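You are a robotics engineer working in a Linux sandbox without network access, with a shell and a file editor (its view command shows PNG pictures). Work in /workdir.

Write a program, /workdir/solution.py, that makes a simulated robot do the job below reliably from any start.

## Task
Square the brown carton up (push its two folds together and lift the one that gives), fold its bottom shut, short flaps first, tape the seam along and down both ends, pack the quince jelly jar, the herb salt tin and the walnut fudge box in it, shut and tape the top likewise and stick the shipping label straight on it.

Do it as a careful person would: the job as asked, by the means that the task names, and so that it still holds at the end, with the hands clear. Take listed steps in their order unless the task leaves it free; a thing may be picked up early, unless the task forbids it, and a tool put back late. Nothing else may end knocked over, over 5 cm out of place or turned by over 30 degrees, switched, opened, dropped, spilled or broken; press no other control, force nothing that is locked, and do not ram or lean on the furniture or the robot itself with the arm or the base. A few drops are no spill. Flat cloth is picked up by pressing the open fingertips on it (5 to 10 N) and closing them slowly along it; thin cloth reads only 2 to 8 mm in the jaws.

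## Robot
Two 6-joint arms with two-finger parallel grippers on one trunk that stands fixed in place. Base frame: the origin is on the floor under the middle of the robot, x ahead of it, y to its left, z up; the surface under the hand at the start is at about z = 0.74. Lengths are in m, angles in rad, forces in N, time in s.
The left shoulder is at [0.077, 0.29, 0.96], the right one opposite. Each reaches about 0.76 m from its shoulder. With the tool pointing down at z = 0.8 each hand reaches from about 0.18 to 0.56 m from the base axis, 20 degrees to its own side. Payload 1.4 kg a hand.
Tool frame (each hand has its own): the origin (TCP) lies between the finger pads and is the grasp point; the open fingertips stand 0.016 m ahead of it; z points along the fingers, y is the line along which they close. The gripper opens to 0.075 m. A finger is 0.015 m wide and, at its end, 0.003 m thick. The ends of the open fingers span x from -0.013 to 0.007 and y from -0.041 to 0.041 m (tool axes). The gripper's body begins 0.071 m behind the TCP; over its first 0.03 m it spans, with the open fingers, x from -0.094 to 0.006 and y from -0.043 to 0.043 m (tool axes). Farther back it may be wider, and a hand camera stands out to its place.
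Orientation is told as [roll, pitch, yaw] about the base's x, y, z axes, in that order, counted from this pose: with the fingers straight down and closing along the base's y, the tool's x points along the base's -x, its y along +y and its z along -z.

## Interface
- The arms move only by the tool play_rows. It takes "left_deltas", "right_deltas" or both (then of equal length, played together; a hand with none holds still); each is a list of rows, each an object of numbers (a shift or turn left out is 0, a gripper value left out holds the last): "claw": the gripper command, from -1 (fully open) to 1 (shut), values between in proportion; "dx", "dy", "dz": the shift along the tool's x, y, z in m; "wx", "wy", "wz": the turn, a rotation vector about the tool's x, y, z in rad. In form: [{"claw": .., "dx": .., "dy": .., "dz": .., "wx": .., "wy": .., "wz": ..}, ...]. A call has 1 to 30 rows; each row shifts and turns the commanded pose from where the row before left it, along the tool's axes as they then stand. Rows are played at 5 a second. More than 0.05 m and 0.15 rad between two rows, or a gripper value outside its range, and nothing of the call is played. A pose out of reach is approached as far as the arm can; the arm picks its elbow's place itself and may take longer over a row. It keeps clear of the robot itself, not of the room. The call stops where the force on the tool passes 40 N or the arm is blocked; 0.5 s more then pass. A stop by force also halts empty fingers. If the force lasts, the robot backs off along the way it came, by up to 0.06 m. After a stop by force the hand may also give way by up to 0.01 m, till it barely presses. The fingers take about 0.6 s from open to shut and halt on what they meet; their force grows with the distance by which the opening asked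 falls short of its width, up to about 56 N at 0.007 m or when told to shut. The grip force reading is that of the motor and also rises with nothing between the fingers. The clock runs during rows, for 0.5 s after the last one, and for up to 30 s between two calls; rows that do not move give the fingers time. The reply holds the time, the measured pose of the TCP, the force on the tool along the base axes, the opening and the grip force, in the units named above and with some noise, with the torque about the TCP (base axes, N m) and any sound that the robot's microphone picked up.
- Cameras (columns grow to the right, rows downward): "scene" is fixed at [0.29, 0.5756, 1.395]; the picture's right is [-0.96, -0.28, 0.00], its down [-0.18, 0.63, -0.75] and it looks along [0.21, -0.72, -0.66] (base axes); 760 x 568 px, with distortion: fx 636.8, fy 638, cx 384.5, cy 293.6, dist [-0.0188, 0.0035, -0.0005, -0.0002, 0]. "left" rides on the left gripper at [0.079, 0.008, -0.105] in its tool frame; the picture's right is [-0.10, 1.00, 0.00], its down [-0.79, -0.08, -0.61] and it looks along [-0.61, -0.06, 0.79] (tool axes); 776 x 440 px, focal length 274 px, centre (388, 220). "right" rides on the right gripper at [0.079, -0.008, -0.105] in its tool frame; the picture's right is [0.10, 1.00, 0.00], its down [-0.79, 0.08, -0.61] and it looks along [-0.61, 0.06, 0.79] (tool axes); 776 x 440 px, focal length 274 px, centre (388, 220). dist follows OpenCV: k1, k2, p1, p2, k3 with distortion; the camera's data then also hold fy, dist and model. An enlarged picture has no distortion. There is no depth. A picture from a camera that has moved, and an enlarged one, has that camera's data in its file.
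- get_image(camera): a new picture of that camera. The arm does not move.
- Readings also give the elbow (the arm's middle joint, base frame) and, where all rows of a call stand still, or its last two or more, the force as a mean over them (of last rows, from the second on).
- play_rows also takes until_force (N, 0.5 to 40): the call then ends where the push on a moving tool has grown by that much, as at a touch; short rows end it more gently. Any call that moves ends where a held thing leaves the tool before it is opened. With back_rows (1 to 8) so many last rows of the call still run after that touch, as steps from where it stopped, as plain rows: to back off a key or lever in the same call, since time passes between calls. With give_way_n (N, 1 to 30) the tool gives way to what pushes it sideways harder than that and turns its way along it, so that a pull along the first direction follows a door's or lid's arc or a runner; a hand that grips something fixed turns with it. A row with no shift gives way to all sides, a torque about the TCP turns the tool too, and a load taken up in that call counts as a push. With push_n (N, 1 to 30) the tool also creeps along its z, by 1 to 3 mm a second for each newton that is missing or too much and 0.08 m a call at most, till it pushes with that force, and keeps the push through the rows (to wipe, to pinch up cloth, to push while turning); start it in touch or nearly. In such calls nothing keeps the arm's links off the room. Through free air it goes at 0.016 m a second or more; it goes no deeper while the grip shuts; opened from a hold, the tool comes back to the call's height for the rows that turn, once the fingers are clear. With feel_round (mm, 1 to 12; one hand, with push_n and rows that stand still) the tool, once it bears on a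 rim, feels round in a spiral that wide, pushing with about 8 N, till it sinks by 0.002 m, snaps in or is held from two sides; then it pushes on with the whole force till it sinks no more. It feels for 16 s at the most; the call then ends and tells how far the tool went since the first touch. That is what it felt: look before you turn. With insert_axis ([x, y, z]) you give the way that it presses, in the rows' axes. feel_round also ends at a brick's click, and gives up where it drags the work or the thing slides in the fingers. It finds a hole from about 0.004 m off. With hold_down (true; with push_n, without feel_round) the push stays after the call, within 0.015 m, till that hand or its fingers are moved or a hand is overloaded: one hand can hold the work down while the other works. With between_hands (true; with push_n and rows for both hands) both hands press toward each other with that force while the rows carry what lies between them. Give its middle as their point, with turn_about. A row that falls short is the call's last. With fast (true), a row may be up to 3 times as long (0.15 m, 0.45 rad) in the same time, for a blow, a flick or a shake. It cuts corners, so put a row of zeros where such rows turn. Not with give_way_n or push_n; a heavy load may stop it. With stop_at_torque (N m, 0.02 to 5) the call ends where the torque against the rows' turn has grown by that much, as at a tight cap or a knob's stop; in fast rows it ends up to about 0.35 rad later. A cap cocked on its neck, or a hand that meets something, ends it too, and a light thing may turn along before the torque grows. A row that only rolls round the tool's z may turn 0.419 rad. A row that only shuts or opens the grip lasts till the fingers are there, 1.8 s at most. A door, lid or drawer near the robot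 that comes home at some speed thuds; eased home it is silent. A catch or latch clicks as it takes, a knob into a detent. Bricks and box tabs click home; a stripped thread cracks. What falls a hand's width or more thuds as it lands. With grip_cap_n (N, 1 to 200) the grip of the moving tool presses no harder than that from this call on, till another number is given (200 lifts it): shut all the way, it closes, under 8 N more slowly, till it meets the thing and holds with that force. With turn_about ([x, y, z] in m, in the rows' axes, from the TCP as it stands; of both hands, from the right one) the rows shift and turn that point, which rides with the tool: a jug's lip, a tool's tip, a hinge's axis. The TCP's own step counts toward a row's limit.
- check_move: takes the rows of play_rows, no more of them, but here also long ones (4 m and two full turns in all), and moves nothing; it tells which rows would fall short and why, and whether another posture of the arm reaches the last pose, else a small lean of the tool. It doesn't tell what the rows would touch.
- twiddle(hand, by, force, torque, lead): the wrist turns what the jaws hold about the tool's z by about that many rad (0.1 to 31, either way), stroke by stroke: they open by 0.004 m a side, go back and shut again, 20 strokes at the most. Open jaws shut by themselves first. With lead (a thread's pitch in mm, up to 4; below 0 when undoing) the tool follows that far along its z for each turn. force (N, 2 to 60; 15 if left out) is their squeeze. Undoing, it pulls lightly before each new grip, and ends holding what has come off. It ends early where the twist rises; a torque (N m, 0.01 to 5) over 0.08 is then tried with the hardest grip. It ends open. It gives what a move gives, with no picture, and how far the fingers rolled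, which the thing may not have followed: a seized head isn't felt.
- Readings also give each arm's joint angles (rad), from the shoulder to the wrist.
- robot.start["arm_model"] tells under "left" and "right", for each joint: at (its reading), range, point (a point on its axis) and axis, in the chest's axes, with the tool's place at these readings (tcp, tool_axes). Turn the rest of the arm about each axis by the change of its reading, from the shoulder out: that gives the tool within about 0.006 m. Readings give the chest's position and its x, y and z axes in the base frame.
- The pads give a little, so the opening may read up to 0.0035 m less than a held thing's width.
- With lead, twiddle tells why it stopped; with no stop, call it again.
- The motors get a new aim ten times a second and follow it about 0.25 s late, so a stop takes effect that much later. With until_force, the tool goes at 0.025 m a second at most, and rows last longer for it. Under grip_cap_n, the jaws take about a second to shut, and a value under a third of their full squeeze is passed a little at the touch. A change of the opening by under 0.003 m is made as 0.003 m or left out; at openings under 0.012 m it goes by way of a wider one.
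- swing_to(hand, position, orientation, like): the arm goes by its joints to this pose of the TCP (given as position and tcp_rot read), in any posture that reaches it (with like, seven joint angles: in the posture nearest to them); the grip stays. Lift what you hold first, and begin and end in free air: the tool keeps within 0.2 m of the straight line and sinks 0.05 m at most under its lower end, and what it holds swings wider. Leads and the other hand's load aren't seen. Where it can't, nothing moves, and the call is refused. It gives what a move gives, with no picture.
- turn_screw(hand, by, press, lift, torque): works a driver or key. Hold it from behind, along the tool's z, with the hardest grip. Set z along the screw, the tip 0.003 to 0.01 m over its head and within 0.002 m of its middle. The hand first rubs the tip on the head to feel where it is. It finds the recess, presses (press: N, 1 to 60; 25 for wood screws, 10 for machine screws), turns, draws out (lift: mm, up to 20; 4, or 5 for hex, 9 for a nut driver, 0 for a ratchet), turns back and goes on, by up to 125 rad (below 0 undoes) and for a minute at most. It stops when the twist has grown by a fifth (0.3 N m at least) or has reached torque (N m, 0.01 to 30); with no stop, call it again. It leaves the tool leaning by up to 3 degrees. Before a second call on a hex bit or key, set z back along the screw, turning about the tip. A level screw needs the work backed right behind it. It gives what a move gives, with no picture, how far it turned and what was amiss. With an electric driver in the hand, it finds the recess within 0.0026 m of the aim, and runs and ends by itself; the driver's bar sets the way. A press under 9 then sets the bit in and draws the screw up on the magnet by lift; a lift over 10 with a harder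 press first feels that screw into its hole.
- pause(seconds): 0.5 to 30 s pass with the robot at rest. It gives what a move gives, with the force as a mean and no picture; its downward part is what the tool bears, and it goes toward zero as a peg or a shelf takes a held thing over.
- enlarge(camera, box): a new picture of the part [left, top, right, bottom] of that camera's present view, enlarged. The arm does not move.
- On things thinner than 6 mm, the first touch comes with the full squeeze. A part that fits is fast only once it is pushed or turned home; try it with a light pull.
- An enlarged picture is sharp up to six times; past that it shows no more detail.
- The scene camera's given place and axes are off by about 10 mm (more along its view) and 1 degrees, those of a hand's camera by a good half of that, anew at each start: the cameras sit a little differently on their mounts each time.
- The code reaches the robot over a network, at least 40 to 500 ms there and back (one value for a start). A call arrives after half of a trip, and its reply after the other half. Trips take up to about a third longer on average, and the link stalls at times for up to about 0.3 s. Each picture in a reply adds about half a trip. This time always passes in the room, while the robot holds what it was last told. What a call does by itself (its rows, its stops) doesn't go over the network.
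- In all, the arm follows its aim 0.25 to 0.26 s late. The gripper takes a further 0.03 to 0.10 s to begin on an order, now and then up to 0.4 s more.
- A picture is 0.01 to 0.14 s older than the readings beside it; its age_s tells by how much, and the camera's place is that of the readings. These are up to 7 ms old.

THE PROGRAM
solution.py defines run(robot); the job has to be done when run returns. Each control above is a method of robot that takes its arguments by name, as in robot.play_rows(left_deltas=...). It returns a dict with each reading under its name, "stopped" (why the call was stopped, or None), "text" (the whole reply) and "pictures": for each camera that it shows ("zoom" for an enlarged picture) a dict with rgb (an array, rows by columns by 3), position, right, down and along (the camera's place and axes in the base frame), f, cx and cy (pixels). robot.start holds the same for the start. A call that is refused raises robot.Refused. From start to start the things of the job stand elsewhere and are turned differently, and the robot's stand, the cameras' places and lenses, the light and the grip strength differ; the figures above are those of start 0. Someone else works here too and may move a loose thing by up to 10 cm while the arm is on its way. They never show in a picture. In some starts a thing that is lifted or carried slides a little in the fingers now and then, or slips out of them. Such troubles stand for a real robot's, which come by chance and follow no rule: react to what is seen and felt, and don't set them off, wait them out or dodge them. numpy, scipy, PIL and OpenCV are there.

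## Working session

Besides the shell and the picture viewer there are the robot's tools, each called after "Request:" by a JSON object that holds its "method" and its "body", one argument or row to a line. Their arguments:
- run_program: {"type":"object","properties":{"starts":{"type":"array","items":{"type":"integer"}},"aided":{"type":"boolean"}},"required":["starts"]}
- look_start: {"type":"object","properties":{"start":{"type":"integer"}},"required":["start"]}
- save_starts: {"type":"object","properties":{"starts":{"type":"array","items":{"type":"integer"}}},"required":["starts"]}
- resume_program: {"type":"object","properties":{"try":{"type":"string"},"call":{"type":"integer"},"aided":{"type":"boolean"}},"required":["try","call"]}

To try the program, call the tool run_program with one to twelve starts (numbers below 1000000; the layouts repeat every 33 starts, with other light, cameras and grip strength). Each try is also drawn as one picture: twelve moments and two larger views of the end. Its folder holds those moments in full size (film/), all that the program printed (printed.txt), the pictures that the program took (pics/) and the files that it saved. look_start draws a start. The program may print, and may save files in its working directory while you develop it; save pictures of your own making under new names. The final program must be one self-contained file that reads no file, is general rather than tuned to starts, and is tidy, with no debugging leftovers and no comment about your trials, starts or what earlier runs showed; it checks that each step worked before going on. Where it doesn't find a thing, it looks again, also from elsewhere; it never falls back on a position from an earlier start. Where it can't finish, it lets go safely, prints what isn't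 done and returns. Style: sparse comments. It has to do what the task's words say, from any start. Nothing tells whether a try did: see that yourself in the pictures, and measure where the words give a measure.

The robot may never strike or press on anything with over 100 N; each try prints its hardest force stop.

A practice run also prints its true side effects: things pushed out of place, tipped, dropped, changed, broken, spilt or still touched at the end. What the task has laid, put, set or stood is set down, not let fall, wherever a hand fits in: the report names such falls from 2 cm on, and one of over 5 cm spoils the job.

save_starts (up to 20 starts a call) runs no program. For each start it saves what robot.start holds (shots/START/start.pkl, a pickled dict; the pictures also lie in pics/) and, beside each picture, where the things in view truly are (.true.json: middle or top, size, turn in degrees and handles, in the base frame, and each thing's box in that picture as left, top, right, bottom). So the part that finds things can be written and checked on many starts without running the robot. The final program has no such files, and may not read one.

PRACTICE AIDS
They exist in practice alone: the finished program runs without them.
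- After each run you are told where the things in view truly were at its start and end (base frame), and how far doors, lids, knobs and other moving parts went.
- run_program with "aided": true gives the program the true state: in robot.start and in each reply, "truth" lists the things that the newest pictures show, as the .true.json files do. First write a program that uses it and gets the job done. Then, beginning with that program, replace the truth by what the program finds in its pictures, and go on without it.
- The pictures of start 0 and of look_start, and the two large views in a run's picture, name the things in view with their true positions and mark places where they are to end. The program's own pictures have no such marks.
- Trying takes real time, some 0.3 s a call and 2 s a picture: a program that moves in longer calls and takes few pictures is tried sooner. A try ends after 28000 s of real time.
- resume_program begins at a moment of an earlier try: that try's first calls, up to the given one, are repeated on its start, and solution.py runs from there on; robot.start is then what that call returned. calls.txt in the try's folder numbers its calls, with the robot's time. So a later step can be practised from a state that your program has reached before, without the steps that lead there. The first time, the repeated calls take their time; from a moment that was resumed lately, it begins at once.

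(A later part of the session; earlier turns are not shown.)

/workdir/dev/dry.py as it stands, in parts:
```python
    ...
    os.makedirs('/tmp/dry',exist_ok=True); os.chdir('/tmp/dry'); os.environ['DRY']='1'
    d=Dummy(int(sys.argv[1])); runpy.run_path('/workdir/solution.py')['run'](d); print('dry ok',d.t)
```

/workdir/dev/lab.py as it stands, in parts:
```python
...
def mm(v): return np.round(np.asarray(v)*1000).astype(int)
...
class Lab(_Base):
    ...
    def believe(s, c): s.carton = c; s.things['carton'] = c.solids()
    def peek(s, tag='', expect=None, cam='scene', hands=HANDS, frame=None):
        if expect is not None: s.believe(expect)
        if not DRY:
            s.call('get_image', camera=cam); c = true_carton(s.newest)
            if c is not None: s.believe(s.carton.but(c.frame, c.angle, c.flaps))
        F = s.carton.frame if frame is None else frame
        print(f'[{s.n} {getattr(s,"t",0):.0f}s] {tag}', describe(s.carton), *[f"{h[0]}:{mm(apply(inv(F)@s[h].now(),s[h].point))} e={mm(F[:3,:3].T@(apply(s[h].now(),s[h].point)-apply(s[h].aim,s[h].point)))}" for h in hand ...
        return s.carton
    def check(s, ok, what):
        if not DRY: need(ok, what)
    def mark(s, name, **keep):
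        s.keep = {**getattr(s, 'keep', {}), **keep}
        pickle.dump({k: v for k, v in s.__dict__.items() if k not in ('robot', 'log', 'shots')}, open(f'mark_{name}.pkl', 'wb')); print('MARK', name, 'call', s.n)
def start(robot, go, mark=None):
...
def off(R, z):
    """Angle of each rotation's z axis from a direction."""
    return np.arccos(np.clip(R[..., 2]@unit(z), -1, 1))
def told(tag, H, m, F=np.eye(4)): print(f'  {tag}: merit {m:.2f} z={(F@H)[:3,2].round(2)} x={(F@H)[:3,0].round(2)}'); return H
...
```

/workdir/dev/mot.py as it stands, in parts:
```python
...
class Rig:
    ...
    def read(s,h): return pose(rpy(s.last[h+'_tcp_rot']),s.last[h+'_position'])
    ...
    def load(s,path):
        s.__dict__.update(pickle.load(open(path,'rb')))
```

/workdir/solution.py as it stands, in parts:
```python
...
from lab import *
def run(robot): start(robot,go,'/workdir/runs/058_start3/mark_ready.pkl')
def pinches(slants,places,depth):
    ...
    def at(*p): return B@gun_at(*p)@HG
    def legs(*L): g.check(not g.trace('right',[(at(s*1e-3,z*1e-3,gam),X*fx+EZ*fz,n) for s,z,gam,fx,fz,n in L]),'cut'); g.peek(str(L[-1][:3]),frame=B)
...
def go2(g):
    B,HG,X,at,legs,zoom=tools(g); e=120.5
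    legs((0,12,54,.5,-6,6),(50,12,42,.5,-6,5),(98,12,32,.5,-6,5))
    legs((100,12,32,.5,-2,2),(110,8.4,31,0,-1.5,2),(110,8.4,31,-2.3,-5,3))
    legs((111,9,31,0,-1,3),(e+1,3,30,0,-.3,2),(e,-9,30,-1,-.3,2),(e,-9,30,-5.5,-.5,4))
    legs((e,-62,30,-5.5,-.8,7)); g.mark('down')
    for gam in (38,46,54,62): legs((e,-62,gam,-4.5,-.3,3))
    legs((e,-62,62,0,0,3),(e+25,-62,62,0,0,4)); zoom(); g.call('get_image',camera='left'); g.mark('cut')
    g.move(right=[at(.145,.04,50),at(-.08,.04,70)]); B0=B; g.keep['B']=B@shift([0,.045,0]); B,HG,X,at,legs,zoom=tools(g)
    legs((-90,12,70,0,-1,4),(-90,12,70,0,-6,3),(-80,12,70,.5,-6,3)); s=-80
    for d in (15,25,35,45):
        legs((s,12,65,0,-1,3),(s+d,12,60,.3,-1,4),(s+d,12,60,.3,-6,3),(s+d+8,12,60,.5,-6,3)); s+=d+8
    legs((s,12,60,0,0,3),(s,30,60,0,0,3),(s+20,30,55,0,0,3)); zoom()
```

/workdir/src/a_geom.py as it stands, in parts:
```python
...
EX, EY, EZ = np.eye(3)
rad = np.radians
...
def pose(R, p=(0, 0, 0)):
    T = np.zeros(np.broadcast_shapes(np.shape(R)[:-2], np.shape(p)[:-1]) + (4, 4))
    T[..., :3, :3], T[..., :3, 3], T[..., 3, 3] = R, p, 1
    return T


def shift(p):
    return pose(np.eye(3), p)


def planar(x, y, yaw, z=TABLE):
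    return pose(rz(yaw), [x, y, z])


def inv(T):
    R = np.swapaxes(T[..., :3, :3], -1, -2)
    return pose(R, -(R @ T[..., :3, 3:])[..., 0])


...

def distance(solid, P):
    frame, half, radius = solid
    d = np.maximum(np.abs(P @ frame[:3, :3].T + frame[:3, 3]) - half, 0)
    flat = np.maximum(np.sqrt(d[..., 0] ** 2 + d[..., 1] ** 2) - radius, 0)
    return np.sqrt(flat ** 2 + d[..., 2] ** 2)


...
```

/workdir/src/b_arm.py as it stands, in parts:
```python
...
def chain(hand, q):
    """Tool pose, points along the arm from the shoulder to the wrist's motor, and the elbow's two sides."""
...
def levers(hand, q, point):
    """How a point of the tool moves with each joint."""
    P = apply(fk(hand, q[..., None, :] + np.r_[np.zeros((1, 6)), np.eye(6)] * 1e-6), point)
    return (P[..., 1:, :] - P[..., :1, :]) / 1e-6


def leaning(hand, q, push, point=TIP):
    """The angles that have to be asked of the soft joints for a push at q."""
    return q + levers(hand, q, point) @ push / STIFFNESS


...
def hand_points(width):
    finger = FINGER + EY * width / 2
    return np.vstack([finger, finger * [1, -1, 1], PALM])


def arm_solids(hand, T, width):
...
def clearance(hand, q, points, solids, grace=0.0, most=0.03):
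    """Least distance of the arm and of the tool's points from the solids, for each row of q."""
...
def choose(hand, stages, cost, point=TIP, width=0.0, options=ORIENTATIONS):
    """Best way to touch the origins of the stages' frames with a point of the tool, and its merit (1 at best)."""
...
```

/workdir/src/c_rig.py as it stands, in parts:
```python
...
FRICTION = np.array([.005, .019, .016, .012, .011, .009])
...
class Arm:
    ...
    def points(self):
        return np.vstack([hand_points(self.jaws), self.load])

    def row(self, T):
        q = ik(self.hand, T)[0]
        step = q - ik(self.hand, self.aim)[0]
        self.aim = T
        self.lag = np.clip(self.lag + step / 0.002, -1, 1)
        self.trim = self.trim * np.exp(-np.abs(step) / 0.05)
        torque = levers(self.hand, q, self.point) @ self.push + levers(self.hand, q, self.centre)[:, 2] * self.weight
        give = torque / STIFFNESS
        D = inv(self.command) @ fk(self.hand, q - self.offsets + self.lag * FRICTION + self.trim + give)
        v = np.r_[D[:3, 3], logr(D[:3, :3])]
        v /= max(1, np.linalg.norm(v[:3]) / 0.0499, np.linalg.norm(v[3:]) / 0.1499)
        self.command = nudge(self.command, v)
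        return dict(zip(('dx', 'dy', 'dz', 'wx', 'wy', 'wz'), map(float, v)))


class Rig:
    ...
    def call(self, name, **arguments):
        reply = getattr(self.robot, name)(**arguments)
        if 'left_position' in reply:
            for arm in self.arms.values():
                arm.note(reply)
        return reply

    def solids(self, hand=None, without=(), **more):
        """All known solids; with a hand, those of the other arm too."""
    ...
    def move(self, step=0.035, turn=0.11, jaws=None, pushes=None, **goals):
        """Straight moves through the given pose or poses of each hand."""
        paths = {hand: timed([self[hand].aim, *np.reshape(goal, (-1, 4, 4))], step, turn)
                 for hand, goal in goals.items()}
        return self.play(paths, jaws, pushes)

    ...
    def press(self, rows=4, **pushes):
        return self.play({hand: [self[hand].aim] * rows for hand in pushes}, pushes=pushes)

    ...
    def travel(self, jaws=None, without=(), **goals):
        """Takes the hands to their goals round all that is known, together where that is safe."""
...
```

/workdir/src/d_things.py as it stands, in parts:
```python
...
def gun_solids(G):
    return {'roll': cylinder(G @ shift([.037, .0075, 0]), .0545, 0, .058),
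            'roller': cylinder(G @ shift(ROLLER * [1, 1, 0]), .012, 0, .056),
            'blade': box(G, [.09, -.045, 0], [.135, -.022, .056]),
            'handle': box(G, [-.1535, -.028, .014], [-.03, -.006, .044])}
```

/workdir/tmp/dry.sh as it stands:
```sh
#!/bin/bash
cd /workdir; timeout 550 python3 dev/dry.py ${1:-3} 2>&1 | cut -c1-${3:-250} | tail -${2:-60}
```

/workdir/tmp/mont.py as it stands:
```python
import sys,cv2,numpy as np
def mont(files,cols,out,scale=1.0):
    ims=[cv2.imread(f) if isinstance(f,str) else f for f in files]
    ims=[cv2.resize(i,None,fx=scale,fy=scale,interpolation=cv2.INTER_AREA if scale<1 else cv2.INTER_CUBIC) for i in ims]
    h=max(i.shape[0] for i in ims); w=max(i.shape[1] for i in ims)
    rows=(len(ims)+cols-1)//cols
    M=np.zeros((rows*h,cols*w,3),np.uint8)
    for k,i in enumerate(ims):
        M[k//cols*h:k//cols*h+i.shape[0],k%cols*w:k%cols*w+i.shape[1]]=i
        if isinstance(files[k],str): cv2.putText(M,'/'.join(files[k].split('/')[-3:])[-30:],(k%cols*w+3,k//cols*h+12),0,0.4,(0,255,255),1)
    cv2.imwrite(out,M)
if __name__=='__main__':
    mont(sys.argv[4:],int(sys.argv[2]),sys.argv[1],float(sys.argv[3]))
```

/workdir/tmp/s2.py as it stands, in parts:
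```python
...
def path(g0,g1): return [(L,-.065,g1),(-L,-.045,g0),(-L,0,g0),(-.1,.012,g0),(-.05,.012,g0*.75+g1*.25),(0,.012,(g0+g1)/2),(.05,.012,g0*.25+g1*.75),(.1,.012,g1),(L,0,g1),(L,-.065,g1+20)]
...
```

Request:
{"method": "resume_program", "body": {
  "try": "058_start3",
  "call": 144,
  "aided": true
}}

```text
start 3: the program ran to its end; ended at 264 s after 18 calls; force stops 0; side effects: parcel front bottom is still touched; parcel gun is still touched; picture: runs/062_start3/film.png
truly, at the start (base frame, m): brown carton middle [0.445, -0.167, 0.742], turned -90.0 degrees; quince jelly jar middle [0.446, 0.01, 0.777], turned -90.0 degrees; brown carton inside top [0.398, -0.167, 0.816], turned -90.0 degrees; herb salt tin middle [0.446, 0.11, 0.77], turned -90.0 degrees; walnut fudge box middle [0.317, 0.093, 0.758], turned 64.0 degrees; shipping label middle [0.559, 0.05, 0.815], turned -90.0 degrees; brown carton left bottom flap middle [0.359, -0.135, 0.748], turned to 0.0 degrees (shut 90.0, open 0.0); brown carton front bottom flap middle [0.355, -0.167, 0.742], turned to 0.0 degrees (shut 90.0, open 0.0); brown carton left wall middle [0.445, -0.135, 0.748], turned to 2.0 degrees (shut 90.0, open 0.0); brown carton back bottom flap middle [0.355, -0.312, 0.751], turned to 0.0 degrees (shut 90.0, open 0.0); brown carton right bottom flap middle [0.359, -0.345, 0.744], turned to -0.0 degrees (shut 90.0, open 0.0); brown carton back wall middle [0.445, -0.312, 0.751], turned to 178.0 degrees (shut 90.0, open 0.0); brown carton left top flap middle [0.532, -0.135, 0.748], turned to 0.0 degrees (shut 90.0, open 0.0); brown carton front top flap middle [0.536, -0.167, 0.742], turned to 0.0 degrees (shut 90.0, open 0.0); brown carton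 right wall middle [0.445, -0.345, 0.744], turned to 2.0 degrees (shut 90.0, open 0.0); label stand middle [0.589, 0.05, 0.777], turned -90.0 degrees
truly, at the end (base frame, m): brown carton middle [0.498, -0.137, 0.866], turned 129.0 degrees; brown carton inside top [0.439, -0.183, 0.914], turned 129.0 degrees; herb salt tin middle [0.446, 0.11, 0.77], turned -90.0 degrees; walnut fudge box middle [0.317, 0.093, 0.758], turned 64.0 degrees; shipping label middle [0.559, 0.05, 0.815], turned -90.0 degrees; brown carton front bottom flap middle [0.469, -0.16, 0.919], turned to 90.3 degrees (shut 90.0, open 0.0); brown carton right bottom flap middle [0.393, -0.127, 0.916], turned to 90.0 degrees (shut 90.0, open 0.0); red tape gun middle [0.314, -0.025, 1.045], turned -49.0 degrees; brown carton back bottom flap middle [0.407, -0.202, 0.919], turned to 90.3 degrees (shut 90.0, open 0.0); brown carton right wall middle [0.371, -0.097, 0.866], turned to 87.8 degrees (shut 90.0, open 0.0); brown carton left bottom flap middle [0.482, -0.235, 0.916], turned to 90.0 degrees (shut 90.0, open 0.0); brown carton back wall middle [0.378, -0.225, 0.866], turned to 92.2 degrees (shut 90.0, open 0.0); brown carton right top flap middle [0.371, -0.098, 0.78], turned to 0.6 degrees (shut 90.0, open 0.0); brown carton left wall middle [0.504, -0.265, 0.866], turned to 87.8 degrees (shut 90.0, open 0.0); brown carton back top flap middle [0.379, -0.225, 0.776], turned to 1.5 degrees (shut 90.0, open 0.0); brown carton left top flap middle [0.505, -0.265, 0.78], turned to -1.3 degrees (shut 90.0, open 0.0)
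truly, parts that move: brown carton left bottom flap turns from 90 (shut) to 0 (open) degrees: 0 at the start, 0 to 90 on the way, 90 at the end; brown carton front bottom flap turns from 90 (shut) to 0 (open) degrees: 0 at the start, 0 to 90.3 on the way, 90.3 at the end; brown carton left wall turns from 90 (shut) to 0 (open) degrees: 2 at the start, 2 to 87.8 on the way, 87.8 at the end; brown carton back bottom flap turns from 90 (shut) to 0 (open) degrees: 0 at the start, 0 to 90.3 on the way, 90.3 at the end; brown carton right bottom flap turns from 90 (shut) to 0 (open) degrees: -0 at the start, -0 to 90 on the way, 90 at the end; brown carton back wall turns from 90 (shut) to 0 (open) degrees: 178 at the start, 92.2 to 178 on the way, 92.2 at the end; brown carton left top flap turns from 90 (shut) to 0 (open) degrees: 0 at the start, -1.3 to 0 on the way, -1.3 at the end; brown carton front top flap turns from 90 (shut) to 0 (open) degrees: 0 at the start, 0 to 0 on the way, 0 at the end
  TEXT 147 heard: rip, rip
[148 242s] (-120.5, -8, 84) mid=[ 439 -180  866] x=[-0.62  0.78  0.  ] y=[ 0.  0. -1.] wall=87.8 bb=90 fb=90 lb=90 rb=90 l:[42  1 -9] e=[ 0  2 -8] r:[-116   -1   -9] e=[ 4 -1 -1]
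  TEXT 149 heard: rip
[150 245s] (-110, 8.4, 82) mid=[ 439 -180  866] x=[-0.62  0.78  0.  ] y=[ 0.  0. -1.] wall=87.8 bb=90 fb=90 lb=90 rb=90 l:[42  1 -9] e=[ 0  2 -8] r:[-88  -3  11] e=[22 -3  2]
  TEXT 151 heard: rip
[152 248s] (-60, 12, 68) mid=[ 439 -180  866] x=[-0.62  0.78 -0.  ] y=[ 0.  0. -1.] wall=87.8 bb=90 fb=90 lb=90 rb=90 l:[42  1 -9] e=[-1  2 -8] r:[-55   1  11] e=[ 5  1 -1]
  press: merit 0.88 z=[ 0.11 -0.8  -0.59] x=[-0.62  0.41 -0.67]
[159 258s] left on mid=[ 438 -181  866] x=[-0.62  0.78  0.  ] y=[-0.  0. -1.] wall=87.8 bb=90 fb=90 lb=90 rb=90 l:[ 43 -51  -6] e=[ 3  2 -6] r:[-56   1  11] e=[ 4  1 -1]
MARK half call 159
  TEXT 160 heard: rip, rip, rip
[161 262s] (98, 12, 32) mid=[ 438 -181  866] x=[-0.62  0.78 -0.  ] y=[-0. -0. -1.] wall=87.8 bb=90 fb=90 lb=90 rb=90 l:[ 43 -51  -6] e=[ 3  2 -6] r:[95  3  9] e=[-3  3 -3]
  TEXT 162 right hand out of reach, approached as far as the arm can: row 4 (row 4: the arm would meet the other arm; short by 0.004 m and 0.017 rad)
FAILED cut
```

```bash
cd /workdir; cat > tmp/t61.py <<'E'
import sys,json; sys.path.insert(0,'/workdir/dev')
from lab import *
k=pickle.load(open('/workdir/runs/062_start3/mark_half.pkl','rb')); B=k['keep']['B']; HG=k['keep']['HG']; L,R=k['arms']['left'],k['arms']['right']
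def gun_at(s,z,gam):
    c,n=np.cos(rad(gam)),np.sin(rad(gam)); R=np.array([[-c,-n,0],[0,0,1],[-n,c,0]]); return pose(R,np.array([s,0,z])-R@ROLLER)
for p,f in [((.098,.012,32),(.5,-6)),((.11,.0084,31),(0,-1.5)),((.1205,-.06,30),(-5.5,-1))]:
    R.push=B[:3,0]*f[0]+EZ*f[1]
    for i in range(9): R.row(B@gun_at(*p)@HG)
    TL,TR=L.command,R.command
    q=ik('left',TL)[0]; S={**arm_solids('right',TR,.022),**gun_solids(TR@inv(HG))}
    print(p,{n.split()[-1]:(int(1e3*clearance('left',q[None],hand_points(0),{n:s},most=.2)[0])) for n,s in S.items()})
    print([mm(p) for p in chain('left',q)[1]],mm(TL[:3,3]),q); print([mm(p) for p in chain('right',ik('right',TR)[0])[1]],mm(TR[:3,3]),ik('right',TR)[0])
E
python tmp/t61.py;  python tmp/mont.py tmp/a.png 2 0.9 runs/062_start3/pics/*_zoom.png $(ls runs/062_start3/film/*.png | tail -1)
```

```text
(0.098, 0.012, 32) {'0': 200, '1': 200, '2': 163, '3': 101, '4': 79, '5': 200, '6': 27, '7': 60, '8': 123, '9': 41, '10': 51, '11': 40, '12': 50, '13': 47, '14': 56, 'roll': 52, 'roller': 19, 'blade': 22, 'handle': 25}
[array([ 76, 288, 960]), array([ 240,  173, 1132]), array([ 268,  153, 1181]), array([ 433,   36, 1043]), array([456,  20, 975]), array([500, -11, 997])] [417 -59 827] [ 0.615  0.863  1.307  0.581  1.016 -0.017]
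[array([  65, -281,  960]), array([  60, -300, 1223]), array([  68, -267, 1272]), array([ 115,  -72, 1132]), array([ 132,   -4, 1108]), array([ 136,   14, 1163])] [ 291   22 1049] [ 1.334 -0.076  2.259 -0.284  2.502 -0.628]
(0.11, 0.0084, 31) {'0': 200, '1': 200, '2': 155, '3': 92, '4': 79, '5': 200, '6': 11, '7': 47, '8': 109, '9': 32, '10': 38, '11': 36, '12': 42, '13': 40, '14': 44, 'roll': 46, 'roller': 25, 'blade': 35, 'handle': 9}
[array([ 76, 288, 960]), array([ 240,  173, 1132]), array([ 268,  153, 1181]), array([ 433,   36, 1043]), array([456,  20, 975]), array([500, -11, 997])] [417 -59 827] [ 0.615  0.863  1.307  0.581  1.016 -0.017]
[array([  64, -280,  960]), array([  62, -291, 1224]), array([  68, -259, 1274]), array([ 109,  -59, 1138]), array([ 123,   11, 1119]), array([ 126,   26, 1175])] [ 287   30 1070] [ 1.37  -0.042  2.198 -0.314  2.589 -0.717]
(0.1205, -0.06, 30) {'0': 200, '1': 200, '2': 159, '3': 113, '4': 73, '5': 200, '6': 65, '7': 100, '8': 156, '9': 84, '10': 86, '11': 81, '12': 94, '13': 82, '14': 106, 'roll': 52, 'roller': 76, 'blade': 57, 'handle': 79}
[array([ 76, 288, 960]), array([ 240,  173, 1132]), array([ 268,  153, 1181]), array([ 433,   36, 1043]), array([456,  20, 975]), array([500, -11, 997])] [417 -59 827] [ 0.615  0.863  1.307  0.581  1.016 -0.017]
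[array([  64, -280,  960]), array([  71, -242, 1221]), array([  81, -193, 1256]), array([ 108,  -55, 1055]), array([ 121,   11, 1026]), array([ 125,   34, 1079])] [288   3 983] [ 1.377  0.15   2.379 -0.553  2.72  -0.807]
```

View /workdir/tmp/a.png

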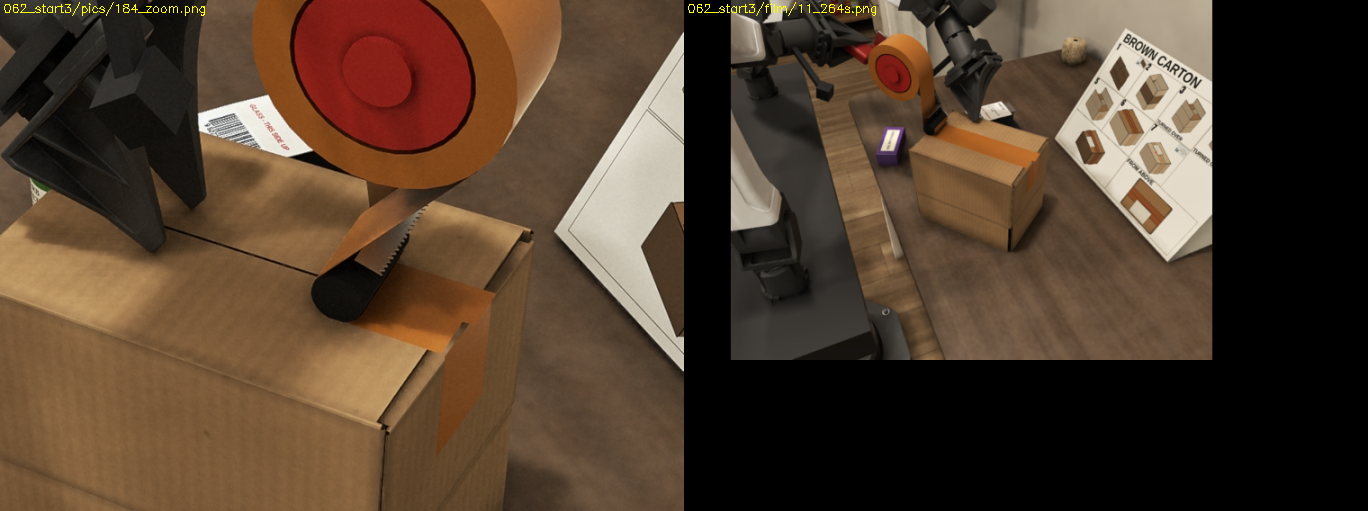

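```bash
cd /workdir
python - <<'E'
s=open('src/a_geom.py').read()
s=s.replace('''def distance(solid, P):''','''def grown(solids, by):
    return {name: (frame, half + by, radius) for name, (frame, half, radius) in solids.items()}


def distance(solid, P):''')
open('src/a_geom.py','w').write(s)
s=open('src/c_rig.py').read()
s=s.replace('''    def row(self, T):
        q = ik(self.hand, T)[0]
''','''    def asked(self, q, push):
        """The angles to ask for, so that the joints stand at q and the tool pushes so."""
        weighed = leaning(self.hand, q, EZ * self.weight, self.centre) - q
        return leaning(self.hand, q, push, self.point) + weighed - self.offsets

    def row(self, T):
        q = ik(self.hand, T)[0]
''')
s=s.replace('''        torque = levers(self.hand, q, self.point) @ self.push + levers(self.hand, q, self.centre)[:, 2] * self.weight
        give = torque / STIFFNESS
        D = inv(self.command) @ fk(self.hand, q - self.offsets + self.lag * FRICTION + self.trim + give)
''','''        D = inv(self.command) @ fk(self.hand, self.asked(q, self.push) + self.lag * FRICTION + self.trim)
''')
open('src/c_rig.py','w').write(s)
E
cat > tmp/t62.py <<'E'
import sys,json; sys.path.insert(0,'/workdir/dev')
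from lab import *
k=pickle.load(open('/workdir/runs/062_start3/mark_half.pkl','rb')); g=Lab.__new__(Lab); g.__dict__.update(k); B0=k['keep']['B']; HG=k['keep']['HG']; c0=g.carton; R=g['right']
g.things={}
def gun_at(s,z,gam):
    c,n=np.cos(rad(gam)),np.sin(rad(gam)); R=np.array([[-c,-n,0],[0,0,1],[-n,c,0]]); return pose(R,np.array([s,0,z])-R@ROLLER)
BODY={n:v for n,v in FIXTURES.items() if n!='table'}
def rate(B,gm):
    X=B[:3,0]; g.believe(c0.but(B@inv(B0)@c0.frame))
    ALL=[((-.135,-.062,84),0*X),((-.1205,-.062,84),5.5*X),((-.11,.01,82),0*X),((-.05,.012,66),-6*EZ),((.05,.012,45),-6*EZ),((.11,.01,gm),0*X),((.1205,-.03,31),-5.5*X),((.1205,-.062,30),-5.5*X),((.1205,-.062,58),-4*X),((.145,-.062,58),0*X)]
    qs=np.array([ik('right',B@gun_at(*p)@HG)[0] for p,f in ALL]); qa=np.array([R.asked(q,f) for q,(p,f) in zip(qs,ALL)])
    m=min(ik('right',fk('right',np.r_[qs,qa]))[1]); body=clearance('right',np.r_[qs,qa],R.points(),BODY,most=.1).min()
    P0=B@shift([.05,-.053,0]); st=[(P0,{**g.solids(),**gun_solids(B@gun_at(*p))}) for p,f in ALL[4:8]]
    st+=[(P0,grown({**arm_solids('right',fk('right',q),.022),**gun_solids(fk('right',q)@inv(HG))},.02),-EZ*15) for q in qa[4:]]
    H,ml=choose('left',st,lambda R:off(B[:3,:3]@R,-EZ)*.4); return m,body,ml,(P0@H)[:3,2]
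print(mm(B0[:3,3]))
for z in (.921,.849):
 for x,y in ((.439,-.18),(.44,-.22),(.47,-.2),(.47,-.24),(.41,-.22),(.5,-.2)):
  for az in (129,137,145):
    B=planar(x,y,rad(az),z); out=[]
    for gm in (30,42):
        m,b,ml,zz=rate(B,gm); out.append(f'g{gm}: m={m:.2f} body={b*1e3:.0f} left={ml:.2f} {zz.round(2)}')
    print(z,x,y,az,*out)
E
python tmp/t62.py
```

```text
[ 441 -183  922]
0.921 0.439 -0.18 129 g30: m=0.39 body=48 left=0.00 [ 0.15 -0.13 -0.98] g42: m=0.39 body=48 left=0.62 [-0.08 -0.89 -0.45]
0.921 0.439 -0.18 137 g30: m=0.47 body=46 left=0.89 [-0.11 -0.79 -0.6 ] g42: m=0.47 body=46 left=0.89 [-0.11 -0.79 -0.6 ]
0.921 0.439 -0.18 145 g30: m=0.29 body=44 left=0.90 [-0.13 -0.76 -0.63] g42: m=0.29 body=44 left=0.90 [-0.13 -0.76 -0.63]
0.921 0.44 -0.22 129 g30: m=0.41 body=48 left=0.67 [-0.11 -0.87 -0.49] g42: m=0.41 body=48 left=0.71 [-0.26 -0.89 -0.38]
0.921 0.44 -0.22 137 g30: m=0.34 body=47 left=0.79 [-0.1  -0.84 -0.53] g42: m=0.34 body=47 left=0.79 [-0.1  -0.84 -0.53]
0.921 0.44 -0.22 145 g30: m=0.17 body=44 left=0.86 [-0.08 -0.82 -0.56] g42: m=0.17 body=44 left=0.86 [-0.08 -0.82 -0.56]
0.921 0.47 -0.2 129 g30: m=0.50 body=62 left=0.46 [-0.13 -0.97 -0.21] g42: m=0.50 body=62 left=0.44 [-0.01 -0.89 -0.46]
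0.921 0.47 -0.2 137 g30: m=0.42 body=56 left=0.75 [-0.15 -0.89 -0.42] g42: m=0.42 body=56 left=0.75 [-0.15 -0.89 -0.42]
0.921 0.47 -0.2 145 g30: m=0.23 body=53 left=0.83 [-0.1  -0.85 -0.51] g42: m=0.23 body=53 left=0.83 [-0.1  -0.85 -0.51]
0.921 0.47 -0.24 129 g30: m=0.47 body=62 left=0.50 [-0.19 -0.95 -0.23] g42: m=0.47 body=62 left=0.50 [-0.19 -0.95 -0.23]
0.921 0.47 -0.24 137 g30: m=0.28 body=56 left=0.59 [-0.11 -0.92 -0.36] g42: m=0.28 body=56 left=0.59 [-0.11 -0.92 -0.36]
0.921 0.47 -0.24 145 g30: m=0.12 body=53 left=0.76 [-0.09 -0.91 -0.4 ] g42: m=0.12 body=53 left=0.76 [-0.09 -0.91 -0.4 ]
0.921 0.41 -0.22 129 g30: m=0.31 body=43 left=0.85 [-0.15 -0.82 -0.55] g42: m=0.31 body=43 left=0.86 [-0.12 -0.8  -0.58]
0.921 0.41 -0.22 137 g30: m=0.34 body=43 left=0.89 [-0.13 -0.78 -0.61] g42: m=0.34 body=43 left=0.89 [-0.13 -0.78 -0.61]
0.921 0.41 -0.22 145 g30: m=0.19 body=36 left=0.90 [-0.02 -0.67 -0.74] g42: m=0.19 body=36 left=0.90 [-0.02 -0.67 -0.74]
0.921 0.5 -0.2 129 g30: m=0.59 body=85 left=0.00 [ 0.22 -0.35 -0.91] g42: m=0.59 body=85 left=0.00 [ 0.22 -0.35 -0.91]
0.921 0.5 -0.2 137 g30: m=0.44 body=76 left=0.67 [-0.19 -0.94 -0.28] g42: m=0.44 body=76 left=0.67 [-0.19 -0.94 -0.28]
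0.921 0.5 -0.2 145 g30: m=0.25 body=72 left=0.74 [-0.12 -0.92 -0.37] g42: m=0.25 body=72 left=0.74 [-0.12 -0.92 -0.37]
0.849 0.439 -0.18 129 g30: m=0.39 body=1 left=0.46 [-0.35 -0.76 -0.54] g42: m=0.39 body=1 left=0.65 [-0.16 -0.88 -0.44]
0.849 0.439 -0.18 137 g30: m=0.37 body=0 left=0.86 [-0.19 -0.8  -0.57] g42: m=0.37 body=0 left=0.86 [-0.19 -0.8  -0.57]
0.849 0.439 -0.18 145 g30: m=0.17 body=0 left=0.88 [-0.11 -0.67 -0.73] g42: m=0.17 body=0 left=0.88 [-0.11 -0.69 -0.72]
0.849 0.44 -0.22 129 g30: m=0.38 body=1 left=0.60 [-0.23 -0.9  -0.38] g42: m=0.38 body=1 left=0.66 [-0.2  -0.88 -0.43]
0.849 0.44 -0.22 137 g30: m=0.22 body=0 left=0.81 [-0.22 -0.84 -0.49] g42: m=0.22 body=0 left=0.81 [-0.22 -0.84 -0.49]
0.849 0.44 -0.22 145 g30: m=0.01 body=0 left=0.84 [-0.18 -0.82 -0.55] g42: m=0.01 body=0 left=0.84 [-0.18 -0.82 -0.55]
0.849 0.47 -0.2 129 g30: m=0.49 body=23 left=0.00 [ 0.19 -0.15 -0.97] g42: m=0.49 body=23 left=0.61 [-0.3  -0.93 -0.21]
0.849 0.47 -0.2 137 g30: m=0.32 body=17 left=0.76 [-0.22 -0.89 -0.41] g42: m=0.32 body=17 left=0.76 [-0.22 -0.89 -0.41]
0.849 0.47 -0.2 145 g30: m=0.11 body=0 left=0.83 [-0.12 -0.84 -0.53] g42: m=0.11 body=0 left=0.83 [-0.12 -0.84 -0.53]
0.849 0.47 -0.24 129 g30: m=0.38 body=23 left=0.55 [-0.34 -0.93 -0.17] g42: m=0.38 body=23 left=0.55 [-0.34 -0.93 -0.17]
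0.849 0.47 -0.24 137 g30: m=0.16 body=17 left=0.64 [-0.21 -0.92 -0.34] g42: m=0.16 body=17 left=0.64 [-0.21 -0.92 -0.34]
0.849 0.47 -0.24 145 g30: m=-0.04 body=0 left=0.78 [-0.07 -0.86 -0.51] g42: m=-0.04 body=0 left=0.78 [-0.07 -0.86 -0.51]
0.849 0.41 -0.22 129 g30: m=0.31 body=0 left=0.87 [-0.18 -0.8  -0.57] g42: m=0.31 body=0 left=0.88 [-0.18 -0.8  -0.57]
0.849 0.41 -0.22 137 g30: m=0.22 body=0 left=0.89 [-0.2  -0.76 -0.62] g42: m=0.22 body=0 left=0.89 [-0.2  -0.76 -0.62]
0.849 0.41 -0.22 145 g30: m=0.02 body=0 left=0.89 [-0.07 -0.66 -0.75] g42: m=0.02 body=0 left=0.89 [-0.07 -0.66 -0.75]
0.849 0.5 -0.2 129 g30: m=0.48 body=24 left=0.00 [ 0.25 -0.24 -0.94] g42: m=0.48 body=24 left=0.00 [ 0.25 -0.24 -0.94]
0.849 0.5 -0.2 137 g30: m=0.33 body=23 left=0.56 [-0.21 -0.95 -0.25] g42: m=0.33 body=23 left=0.56 [-0.21 -0.95 -0.25]
0.849 0.5 -0.2 145 g30: m=0.14 body=20 left=0.75 [-0.06 -0.87 -0.49] g42: m=0.14 body=20 left=0.75 [-0.06 -0.87 -0.49]
```

```bash
cd /workdir; python - <<'E'
s=open('solution.py').read()
s=s.replace("def run(robot): start(robot,go,'/workdir/runs/058_start3/mark_ready.pkl')","def run(robot): start(robot,go2,'/workdir/runs/062_start3/mark_half.pkl')")
s=s.replace('''    legs((0,12,54,.5,-6,6),(50,12,42,.5,-6,5),(98,12,32,.5,-6,5))
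    legs((100,12,32,.5,-2,2),(110,8.4,31,0,-1.5,2),(110,8.4,31,-2.3,-5,3))
    legs((111,9,31,0,-1,3),(e+1,3,30,0,-.3,2),(e,-9,30,-1,-.3,2),(e,-9,30,-5.5,-.5,4))
    legs((e,-62,30,-5.5,-.8,7)); g.mark('down')
''','''    g.call('pause',seconds=.5); g.check(g['right'].width>.015,'gun lost'); R=g['right']; L=g['left']
    ALL=[((-.05,.012,66),-6*EZ),((.05,.012,48),-6*EZ),((.11,.01,42),0*X),((.1205,-.03,31),-5.5*X),((.1205,-.062,30),-5.5*X),((.1205,-.062,58),-4*X),((.145,-.062,58),0*X)]
    TA=[fk('right',R.asked(ik('right',at(*p))[0],f)) for p,f in ALL]; P0=B@shift([.055,-.053,0])
    st=[(P0,{**g.solids(),**gun_solids(B@gun_at(*p))}) for p,f in ALL[:5]]+[(P0,grown({**arm_solids('right',T,.022),**gun_solids(T@inv(HG))},.02),-EZ*15) for T in TA[1:]]
    H,m=choose('left',st,lambda R:off(B[:3,:3]@R,-EZ)*.4); told('press',H,m,P0)
    g.press(left=0*EZ); g.move(left=shift(EZ*.025)@L.aim); g.travel(left=shift(EZ*.025)@P0@H); g.move(left=P0@H,step=.01,pushes={'left':-EZ*3}); g.press(left=-EZ*15); g.peek('left on',frame=B)
    legs((0,12,56,.5,-6,6),(50,12,48,.5,-6,5),(98,12,43,.5,-6,5))
    legs((100,12,42,.5,-2,2),(110,8.4,42,0,-1.5,2),(110,8.4,42,-1.8,-5,3))
    legs((111,9,41,0,-1,3),(e+1,3,39,0,-.3,2),(e,-9,36,-1,-.3,2),(e,-9,36,-5.5,-.5,4))
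    legs((e,-30,31,-5.5,-.8,4),(e,-62,30,-5.5,-.8,4)); g.mark('down')
''')
open('solution.py','w').write(s)
E
bash tmp/dry.sh 3 90 | grep -v 'gun err' | sed -e 's/mid=.*rb=90//' | grep -v '^\[' | grep -v "CLOSE [0-9]* {\('r:(\?[a-z]*\(, bottom)\)\?': [0-9],\? \?\)*}"
```

```text
  press: merit 0.62 z=[-0.11 -0.9  -0.42] x=[-0.9   0.28 -0.35]
  CLOSE 161 {'l:(front, bottom)': 0, 'l:(right, bottom)': 1}
  CLOSE 164 {'l:(front, bottom)': 0, 'l:(right, bottom)': 1}
  CLOSE 165 {'l:(front, bottom)': 0, 'l:(right, bottom)': 1}
MARK down call 169
MARK cut call 176
dry ok 48.99999999999999
```

Request:
{"method": "resume_program", "body": {
  "try": "062_start3",
  "call": 159,
  "aided": true
}}

```text
start 3: the program ran to its end; ended at 316 s after 41 calls; force stops 0; side effects: parcel front bottom is still touched; parcel gun is still touched; picture: runs/063_start3/film.png
truly, at the start (base frame, m): brown carton middle [0.445, -0.167, 0.742], turned -90.0 degrees; quince jelly jar middle [0.446, 0.01, 0.777], turned -90.0 degrees; brown carton inside top [0.398, -0.167, 0.816], turned -90.0 degrees; herb salt tin middle [0.446, 0.11, 0.77], turned -90.0 degrees; walnut fudge box middle [0.317, 0.093, 0.758], turned 64.0 degrees; shipping label middle [0.559, 0.05, 0.815], turned -90.0 degrees; brown carton left bottom flap middle [0.359, -0.135, 0.748], turned to 0.0 degrees (shut 90.0, open 0.0); brown carton front bottom flap middle [0.355, -0.167, 0.742], turned to 0.0 degrees (shut 90.0, open 0.0); brown carton left wall middle [0.445, -0.135, 0.748], turned to 2.0 degrees (shut 90.0, open 0.0); brown carton back bottom flap middle [0.355, -0.312, 0.751], turned to 0.0 degrees (shut 90.0, open 0.0); brown carton right bottom flap middle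 [0.359, -0.345, 0.744], turned to -0.0 degrees (shut 90.0, open 0.0); brown carton back wall middle [0.445, -0.312, 0.751], turned to 178.0 degrees (shut 90.0, open 0.0); brown carton left top flap middle [0.532, -0.135, 0.748], turned to 0.0 degrees (shut 90.0, open 0.0); brown carton front top flap middle [0.536, -0.167, 0.742], turned to 0.0 degrees (shut 90.0, open 0.0); brown carton right wall middle [0.445, -0.345, 0.744], turned to 2.0 degrees (shut 90.0, open 0.0); label stand middle [0.589, 0.05, 0.777], turned -90.0 degrees
truly, at the end (base frame, m): brown carton middle [0.497, -0.137, 0.866], turned 129.0 degrees; brown carton inside top [0.439, -0.184, 0.914], turned 129.0 degrees; herb salt tin middle [0.446, 0.11, 0.77], turned -90.0 degrees; walnut fudge box middle [0.317, 0.093, 0.758], turned 64.0 degrees; shipping label middle [0.559, 0.05, 0.815], turned -90.0 degrees; brown carton right bottom flap middle [0.393, -0.128, 0.916], turned to 90.0 degrees (shut 90.0, open 0.0); brown carton front bottom flap middle [0.468, -0.16, 0.919], turned to 90.3 degrees (shut 90.0, open 0.0); red tape gun middle [0.317, -0.104, 1.09], turned -51.0 degrees; brown carton right wall middle [0.371, -0.098, 0.866], turned to 87.8 degrees (shut 90.0, open 0.0); brown carton back bottom flap middle [0.407, -0.203, 0.919], turned to 90.3 degrees (shut 90.0, open 0.0); brown carton left bottom flap middle [0.482, -0.235, 0.916], turned to 90.0 degrees (shut 90.0, open 0.0); brown carton back wall middle [0.378, -0.226, 0.866], turned to 92.2 degrees (shut 90.0, open 0.0); brown carton front top flap middle [0.497, -0.137, 0.776], turned to -0.2 degrees (shut 90.0, open 0.0); brown carton right top flap middle [0.371, -0.098, 0.78], turned to 0.6 degrees (shut 90.0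, open 0.0); brown carton left wall middle [0.504, -0.265, 0.866], turned to 87.8 degrees (shut 90.0, open 0.0); brown carton back top flap middle [0.379, -0.225, 0.776], turned to 1.7 degrees (shut 90.0, open 0.0)
truly, parts that move: brown carton left bottom flap turns from 90 (shut) to 0 (open) degrees: 0 at the start, 0 to 90 on the way, 90 at the end; brown carton front bottom flap turns from 90 (shut) to 0 (open) degrees: 0 at the start, 0 to 90.3 on the way, 90.3 at the end; brown carton left wall turns from 90 (shut) to 0 (open) degrees: 2 at the start, 2 to 87.8 on the way, 87.8 at the end; brown carton back bottom flap turns from 90 (shut) to 0 (open) degrees: 0 at the start, 0 to 90.3 on the way, 90.3 at the end; brown carton right bottom flap turns from 90 (shut) to 0 (open) degrees: -0 at the start, -0 to 90 on the way, 90 at the end; brown carton back wall turns from 90 (shut) to 0 (open) degrees: 178 at the start, 92.2 to 178 on the way, 92.2 at the end; brown carton left top flap turns from 90 (shut) to 0 (open) degrees: 0 at the start, -1.3 to 0 on the way, -1.3 at the end; brown carton front top flap turns from 90 (shut) to 0 (open) degrees: 0 at the start, -0.2 to 0 on the way, -0.2 at the end
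0. -1.] wall=87.8 bb=90 fb=90 lb=90 rb=90 l:[ 57 -50  -6] e=[ 2  3 -6] r:[103   3  11] e=[-7  3  3]
  TEXT 171 heard: rip
[172 279s] (120.5, -9, 36) mid=[ 438 -181  866] x=[-0.62  0.78 -0.  ] y=[ 0.  0. -1.] wall=87.8 bb=90 fb=90 lb=90 rb=90 l:[ 57 -49  -6] e=[ 2  4 -6] r:[119   2 -11] e=[-1  2 -2]
  TEXT 173 heard: rip
[174 282s] (120.5, -62, 30) mid=[ 438 -181  866] x=[-0.62  0.78 -0.  ] y=[ 0.  0. -1.] wall=87.8 bb=90 fb=90 lb=90 rb=90 l:[ 57 -49  -6] e=[ 2  4 -6] r:[121   1 -68] e=[ 1  1 -6]
MARK down call 174
[176 283s] (120.5, -62, 38) mid=[ 438 -181  866] x=[-0.62  0.78 -0.  ] y=[ 0.  0. -1.] wall=87.8 bb=90 fb=90 lb=90 rb=90 l:[ 57 -49  -6] e=[ 2  4 -6] r:[120  -1 -58] e=[-1 -1  4]
[178 285s] (120.5, -62, 46) mid=[ 438 -181  866] x=[-0.62  0.78 -0.  ] y=[ 0.  0. -1.] wall=87.8 bb=90 fb=90 lb=90 rb=90 l:[ 57 -49  -6] e=[ 2  4 -6] r:[119  -1 -57] e=[-2 -1  5]
  TEXT 179 heard: snap
[180 286s] (120.5, -62, 54) mid=[ 438 -181  866] x=[-0.62  0.78 -0.  ] y=[ 0. -0. -1.] wall=87.8 bb=90 fb=90 lb=90 rb=90 l:[ 57 -49  -6] e=[ 2  4 -6] r:[120  -2 -56] e=[-1 -2  6]
[182 288s] (120.5, -62, 62) mid=[ 438 -182  866] x=[-0.62  0.78  0.  ] y=[-0. -0. -1.] wall=87.8 bb=90 fb=90 lb=90 rb=90 l:[ 57 -49  -6] e=[ 2  4 -6] r:[121 -13 -47] e=[  1 -13  15]
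[184 291s] (145.5, -62, 62) mid=[ 438 -182  866] x=[-0.62  0.78  0.  ] y=[-0. -0. -1.] wall=87.8 bb=90 fb=90 lb=90 rb=90 l:[ 57 -49  -6] e=[ 2  4 -6] r:[147  -2 -62] e=[ 2 -2  0]
MARK cut call 186
[189 298s] (-80, 12, 70) mid=[ 438 -181  866] x=[-0.62  0.78 -0.  ] y=[ 0. -0. -1.] wall=87.8 bb=90 fb=90 lb=90 rb=90 l:[ 57 -94  -6] e=[ 2  4 -6] r:[-80   3  11] e=[ 0  3 -1]
[191 302s] (-57, 12, 60) mid=[ 438 -181  866] x=[-0.62  0.78 -0.  ] y=[ 0. -0. -1.] wall=87.8 bb=90 fb=90 lb=90 rb=90 l:[ 57 -94  -6] e=[ 2  4 -6] r:[-57   1  11] e=[ 0  1 -1]
[193 305s] (-24, 12, 60) mid=[ 438 -181  866] x=[-0.62  0.78 -0.  ] y=[ 0. -0. -1.] wall=87.8 bb=90 fb=90 lb=90 rb=90 l:[ 57 -94  -6] e=[ 2  4 -6] r:[-23   1  11] e=[ 1  1 -1]
[195 309s] (19, 12, 60) mid=[ 438 -181  866] x=[-0.62  0.78 -0.  ] y=[ 0. -0. -1.] wall=87.8 bb=90 fb=90 lb=90 rb=90 l:[ 57 -94  -6] e=[ 2  4 -6] r:[21  1 12] e=[2 1 0]
[197 312s] (72, 12, 60) mid=[ 438 -181  866] x=[-0.62  0.78 -0.  ] y=[ 0. -0. -1.] wall=87.8 bb=90 fb=90 lb=90 rb=90 l:[ 57 -94  -6] e=[ 2  4 -6] r:[70 -4 12] e=[-2 -4  0]
[199 315s] (92, 30, 55) mid=[ 438 -181  866] x=[-0.62  0.78 -0.  ] y=[ 0. -0. -1.] wall=87.8 bb=90 fb=90 lb=90 rb=90 l:[ 57 -94  -6] e=[ 2  4 -6] r:[96  0 25] e=[ 4  0 -5]
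```

```bash
cd /workdir; head -9 runs/063_start3/printed.txt | sed -e 's/mid=.*rb=90//'; python tmp/mont.py tmp/a.png 2 0.9 runs/063_start3/pics/*_zoom.png runs/063_start3/pics/*_left.png $(ls runs/063_start3/pics/*scene.png | tail -1)
```

```text
  press: merit 0.62 z=[-0.11 -0.9  -0.42] x=[-0.9   0.28 -0.35]
[166 269s] left on  l:[ 57 -50  -6] e=[ 2  3 -6] r:[-56   2  11] e=[ 4  2 -1]
  TEXT 167 heard: rip, rip, rip
[168 273s] (98, 12, 43)  l:[ 57 -50  -6] e=[ 2  3 -6] r:[95  3 10] e=[-3  3 -2]
[170 276s] (110, 8.4, 42)  l:[ 57 -50  -6] e=[ 2  3 -6] r:[103   3  11] e=[-7  3  3]
  TEXT 171 heard: rip
[172 279s] (120.5, -9, 36)  l:[ 57 -49  -6] e=[ 2  4 -6] r:[119   2 -11] e=[-1  2 -2]
  TEXT 173 heard: rip
[174 282s] (120.5, -62, 30)  l:[ 57 -49  -6] e=[ 2  4 -6] r:[121   1 -68] e=[ 1  1 -6]
```

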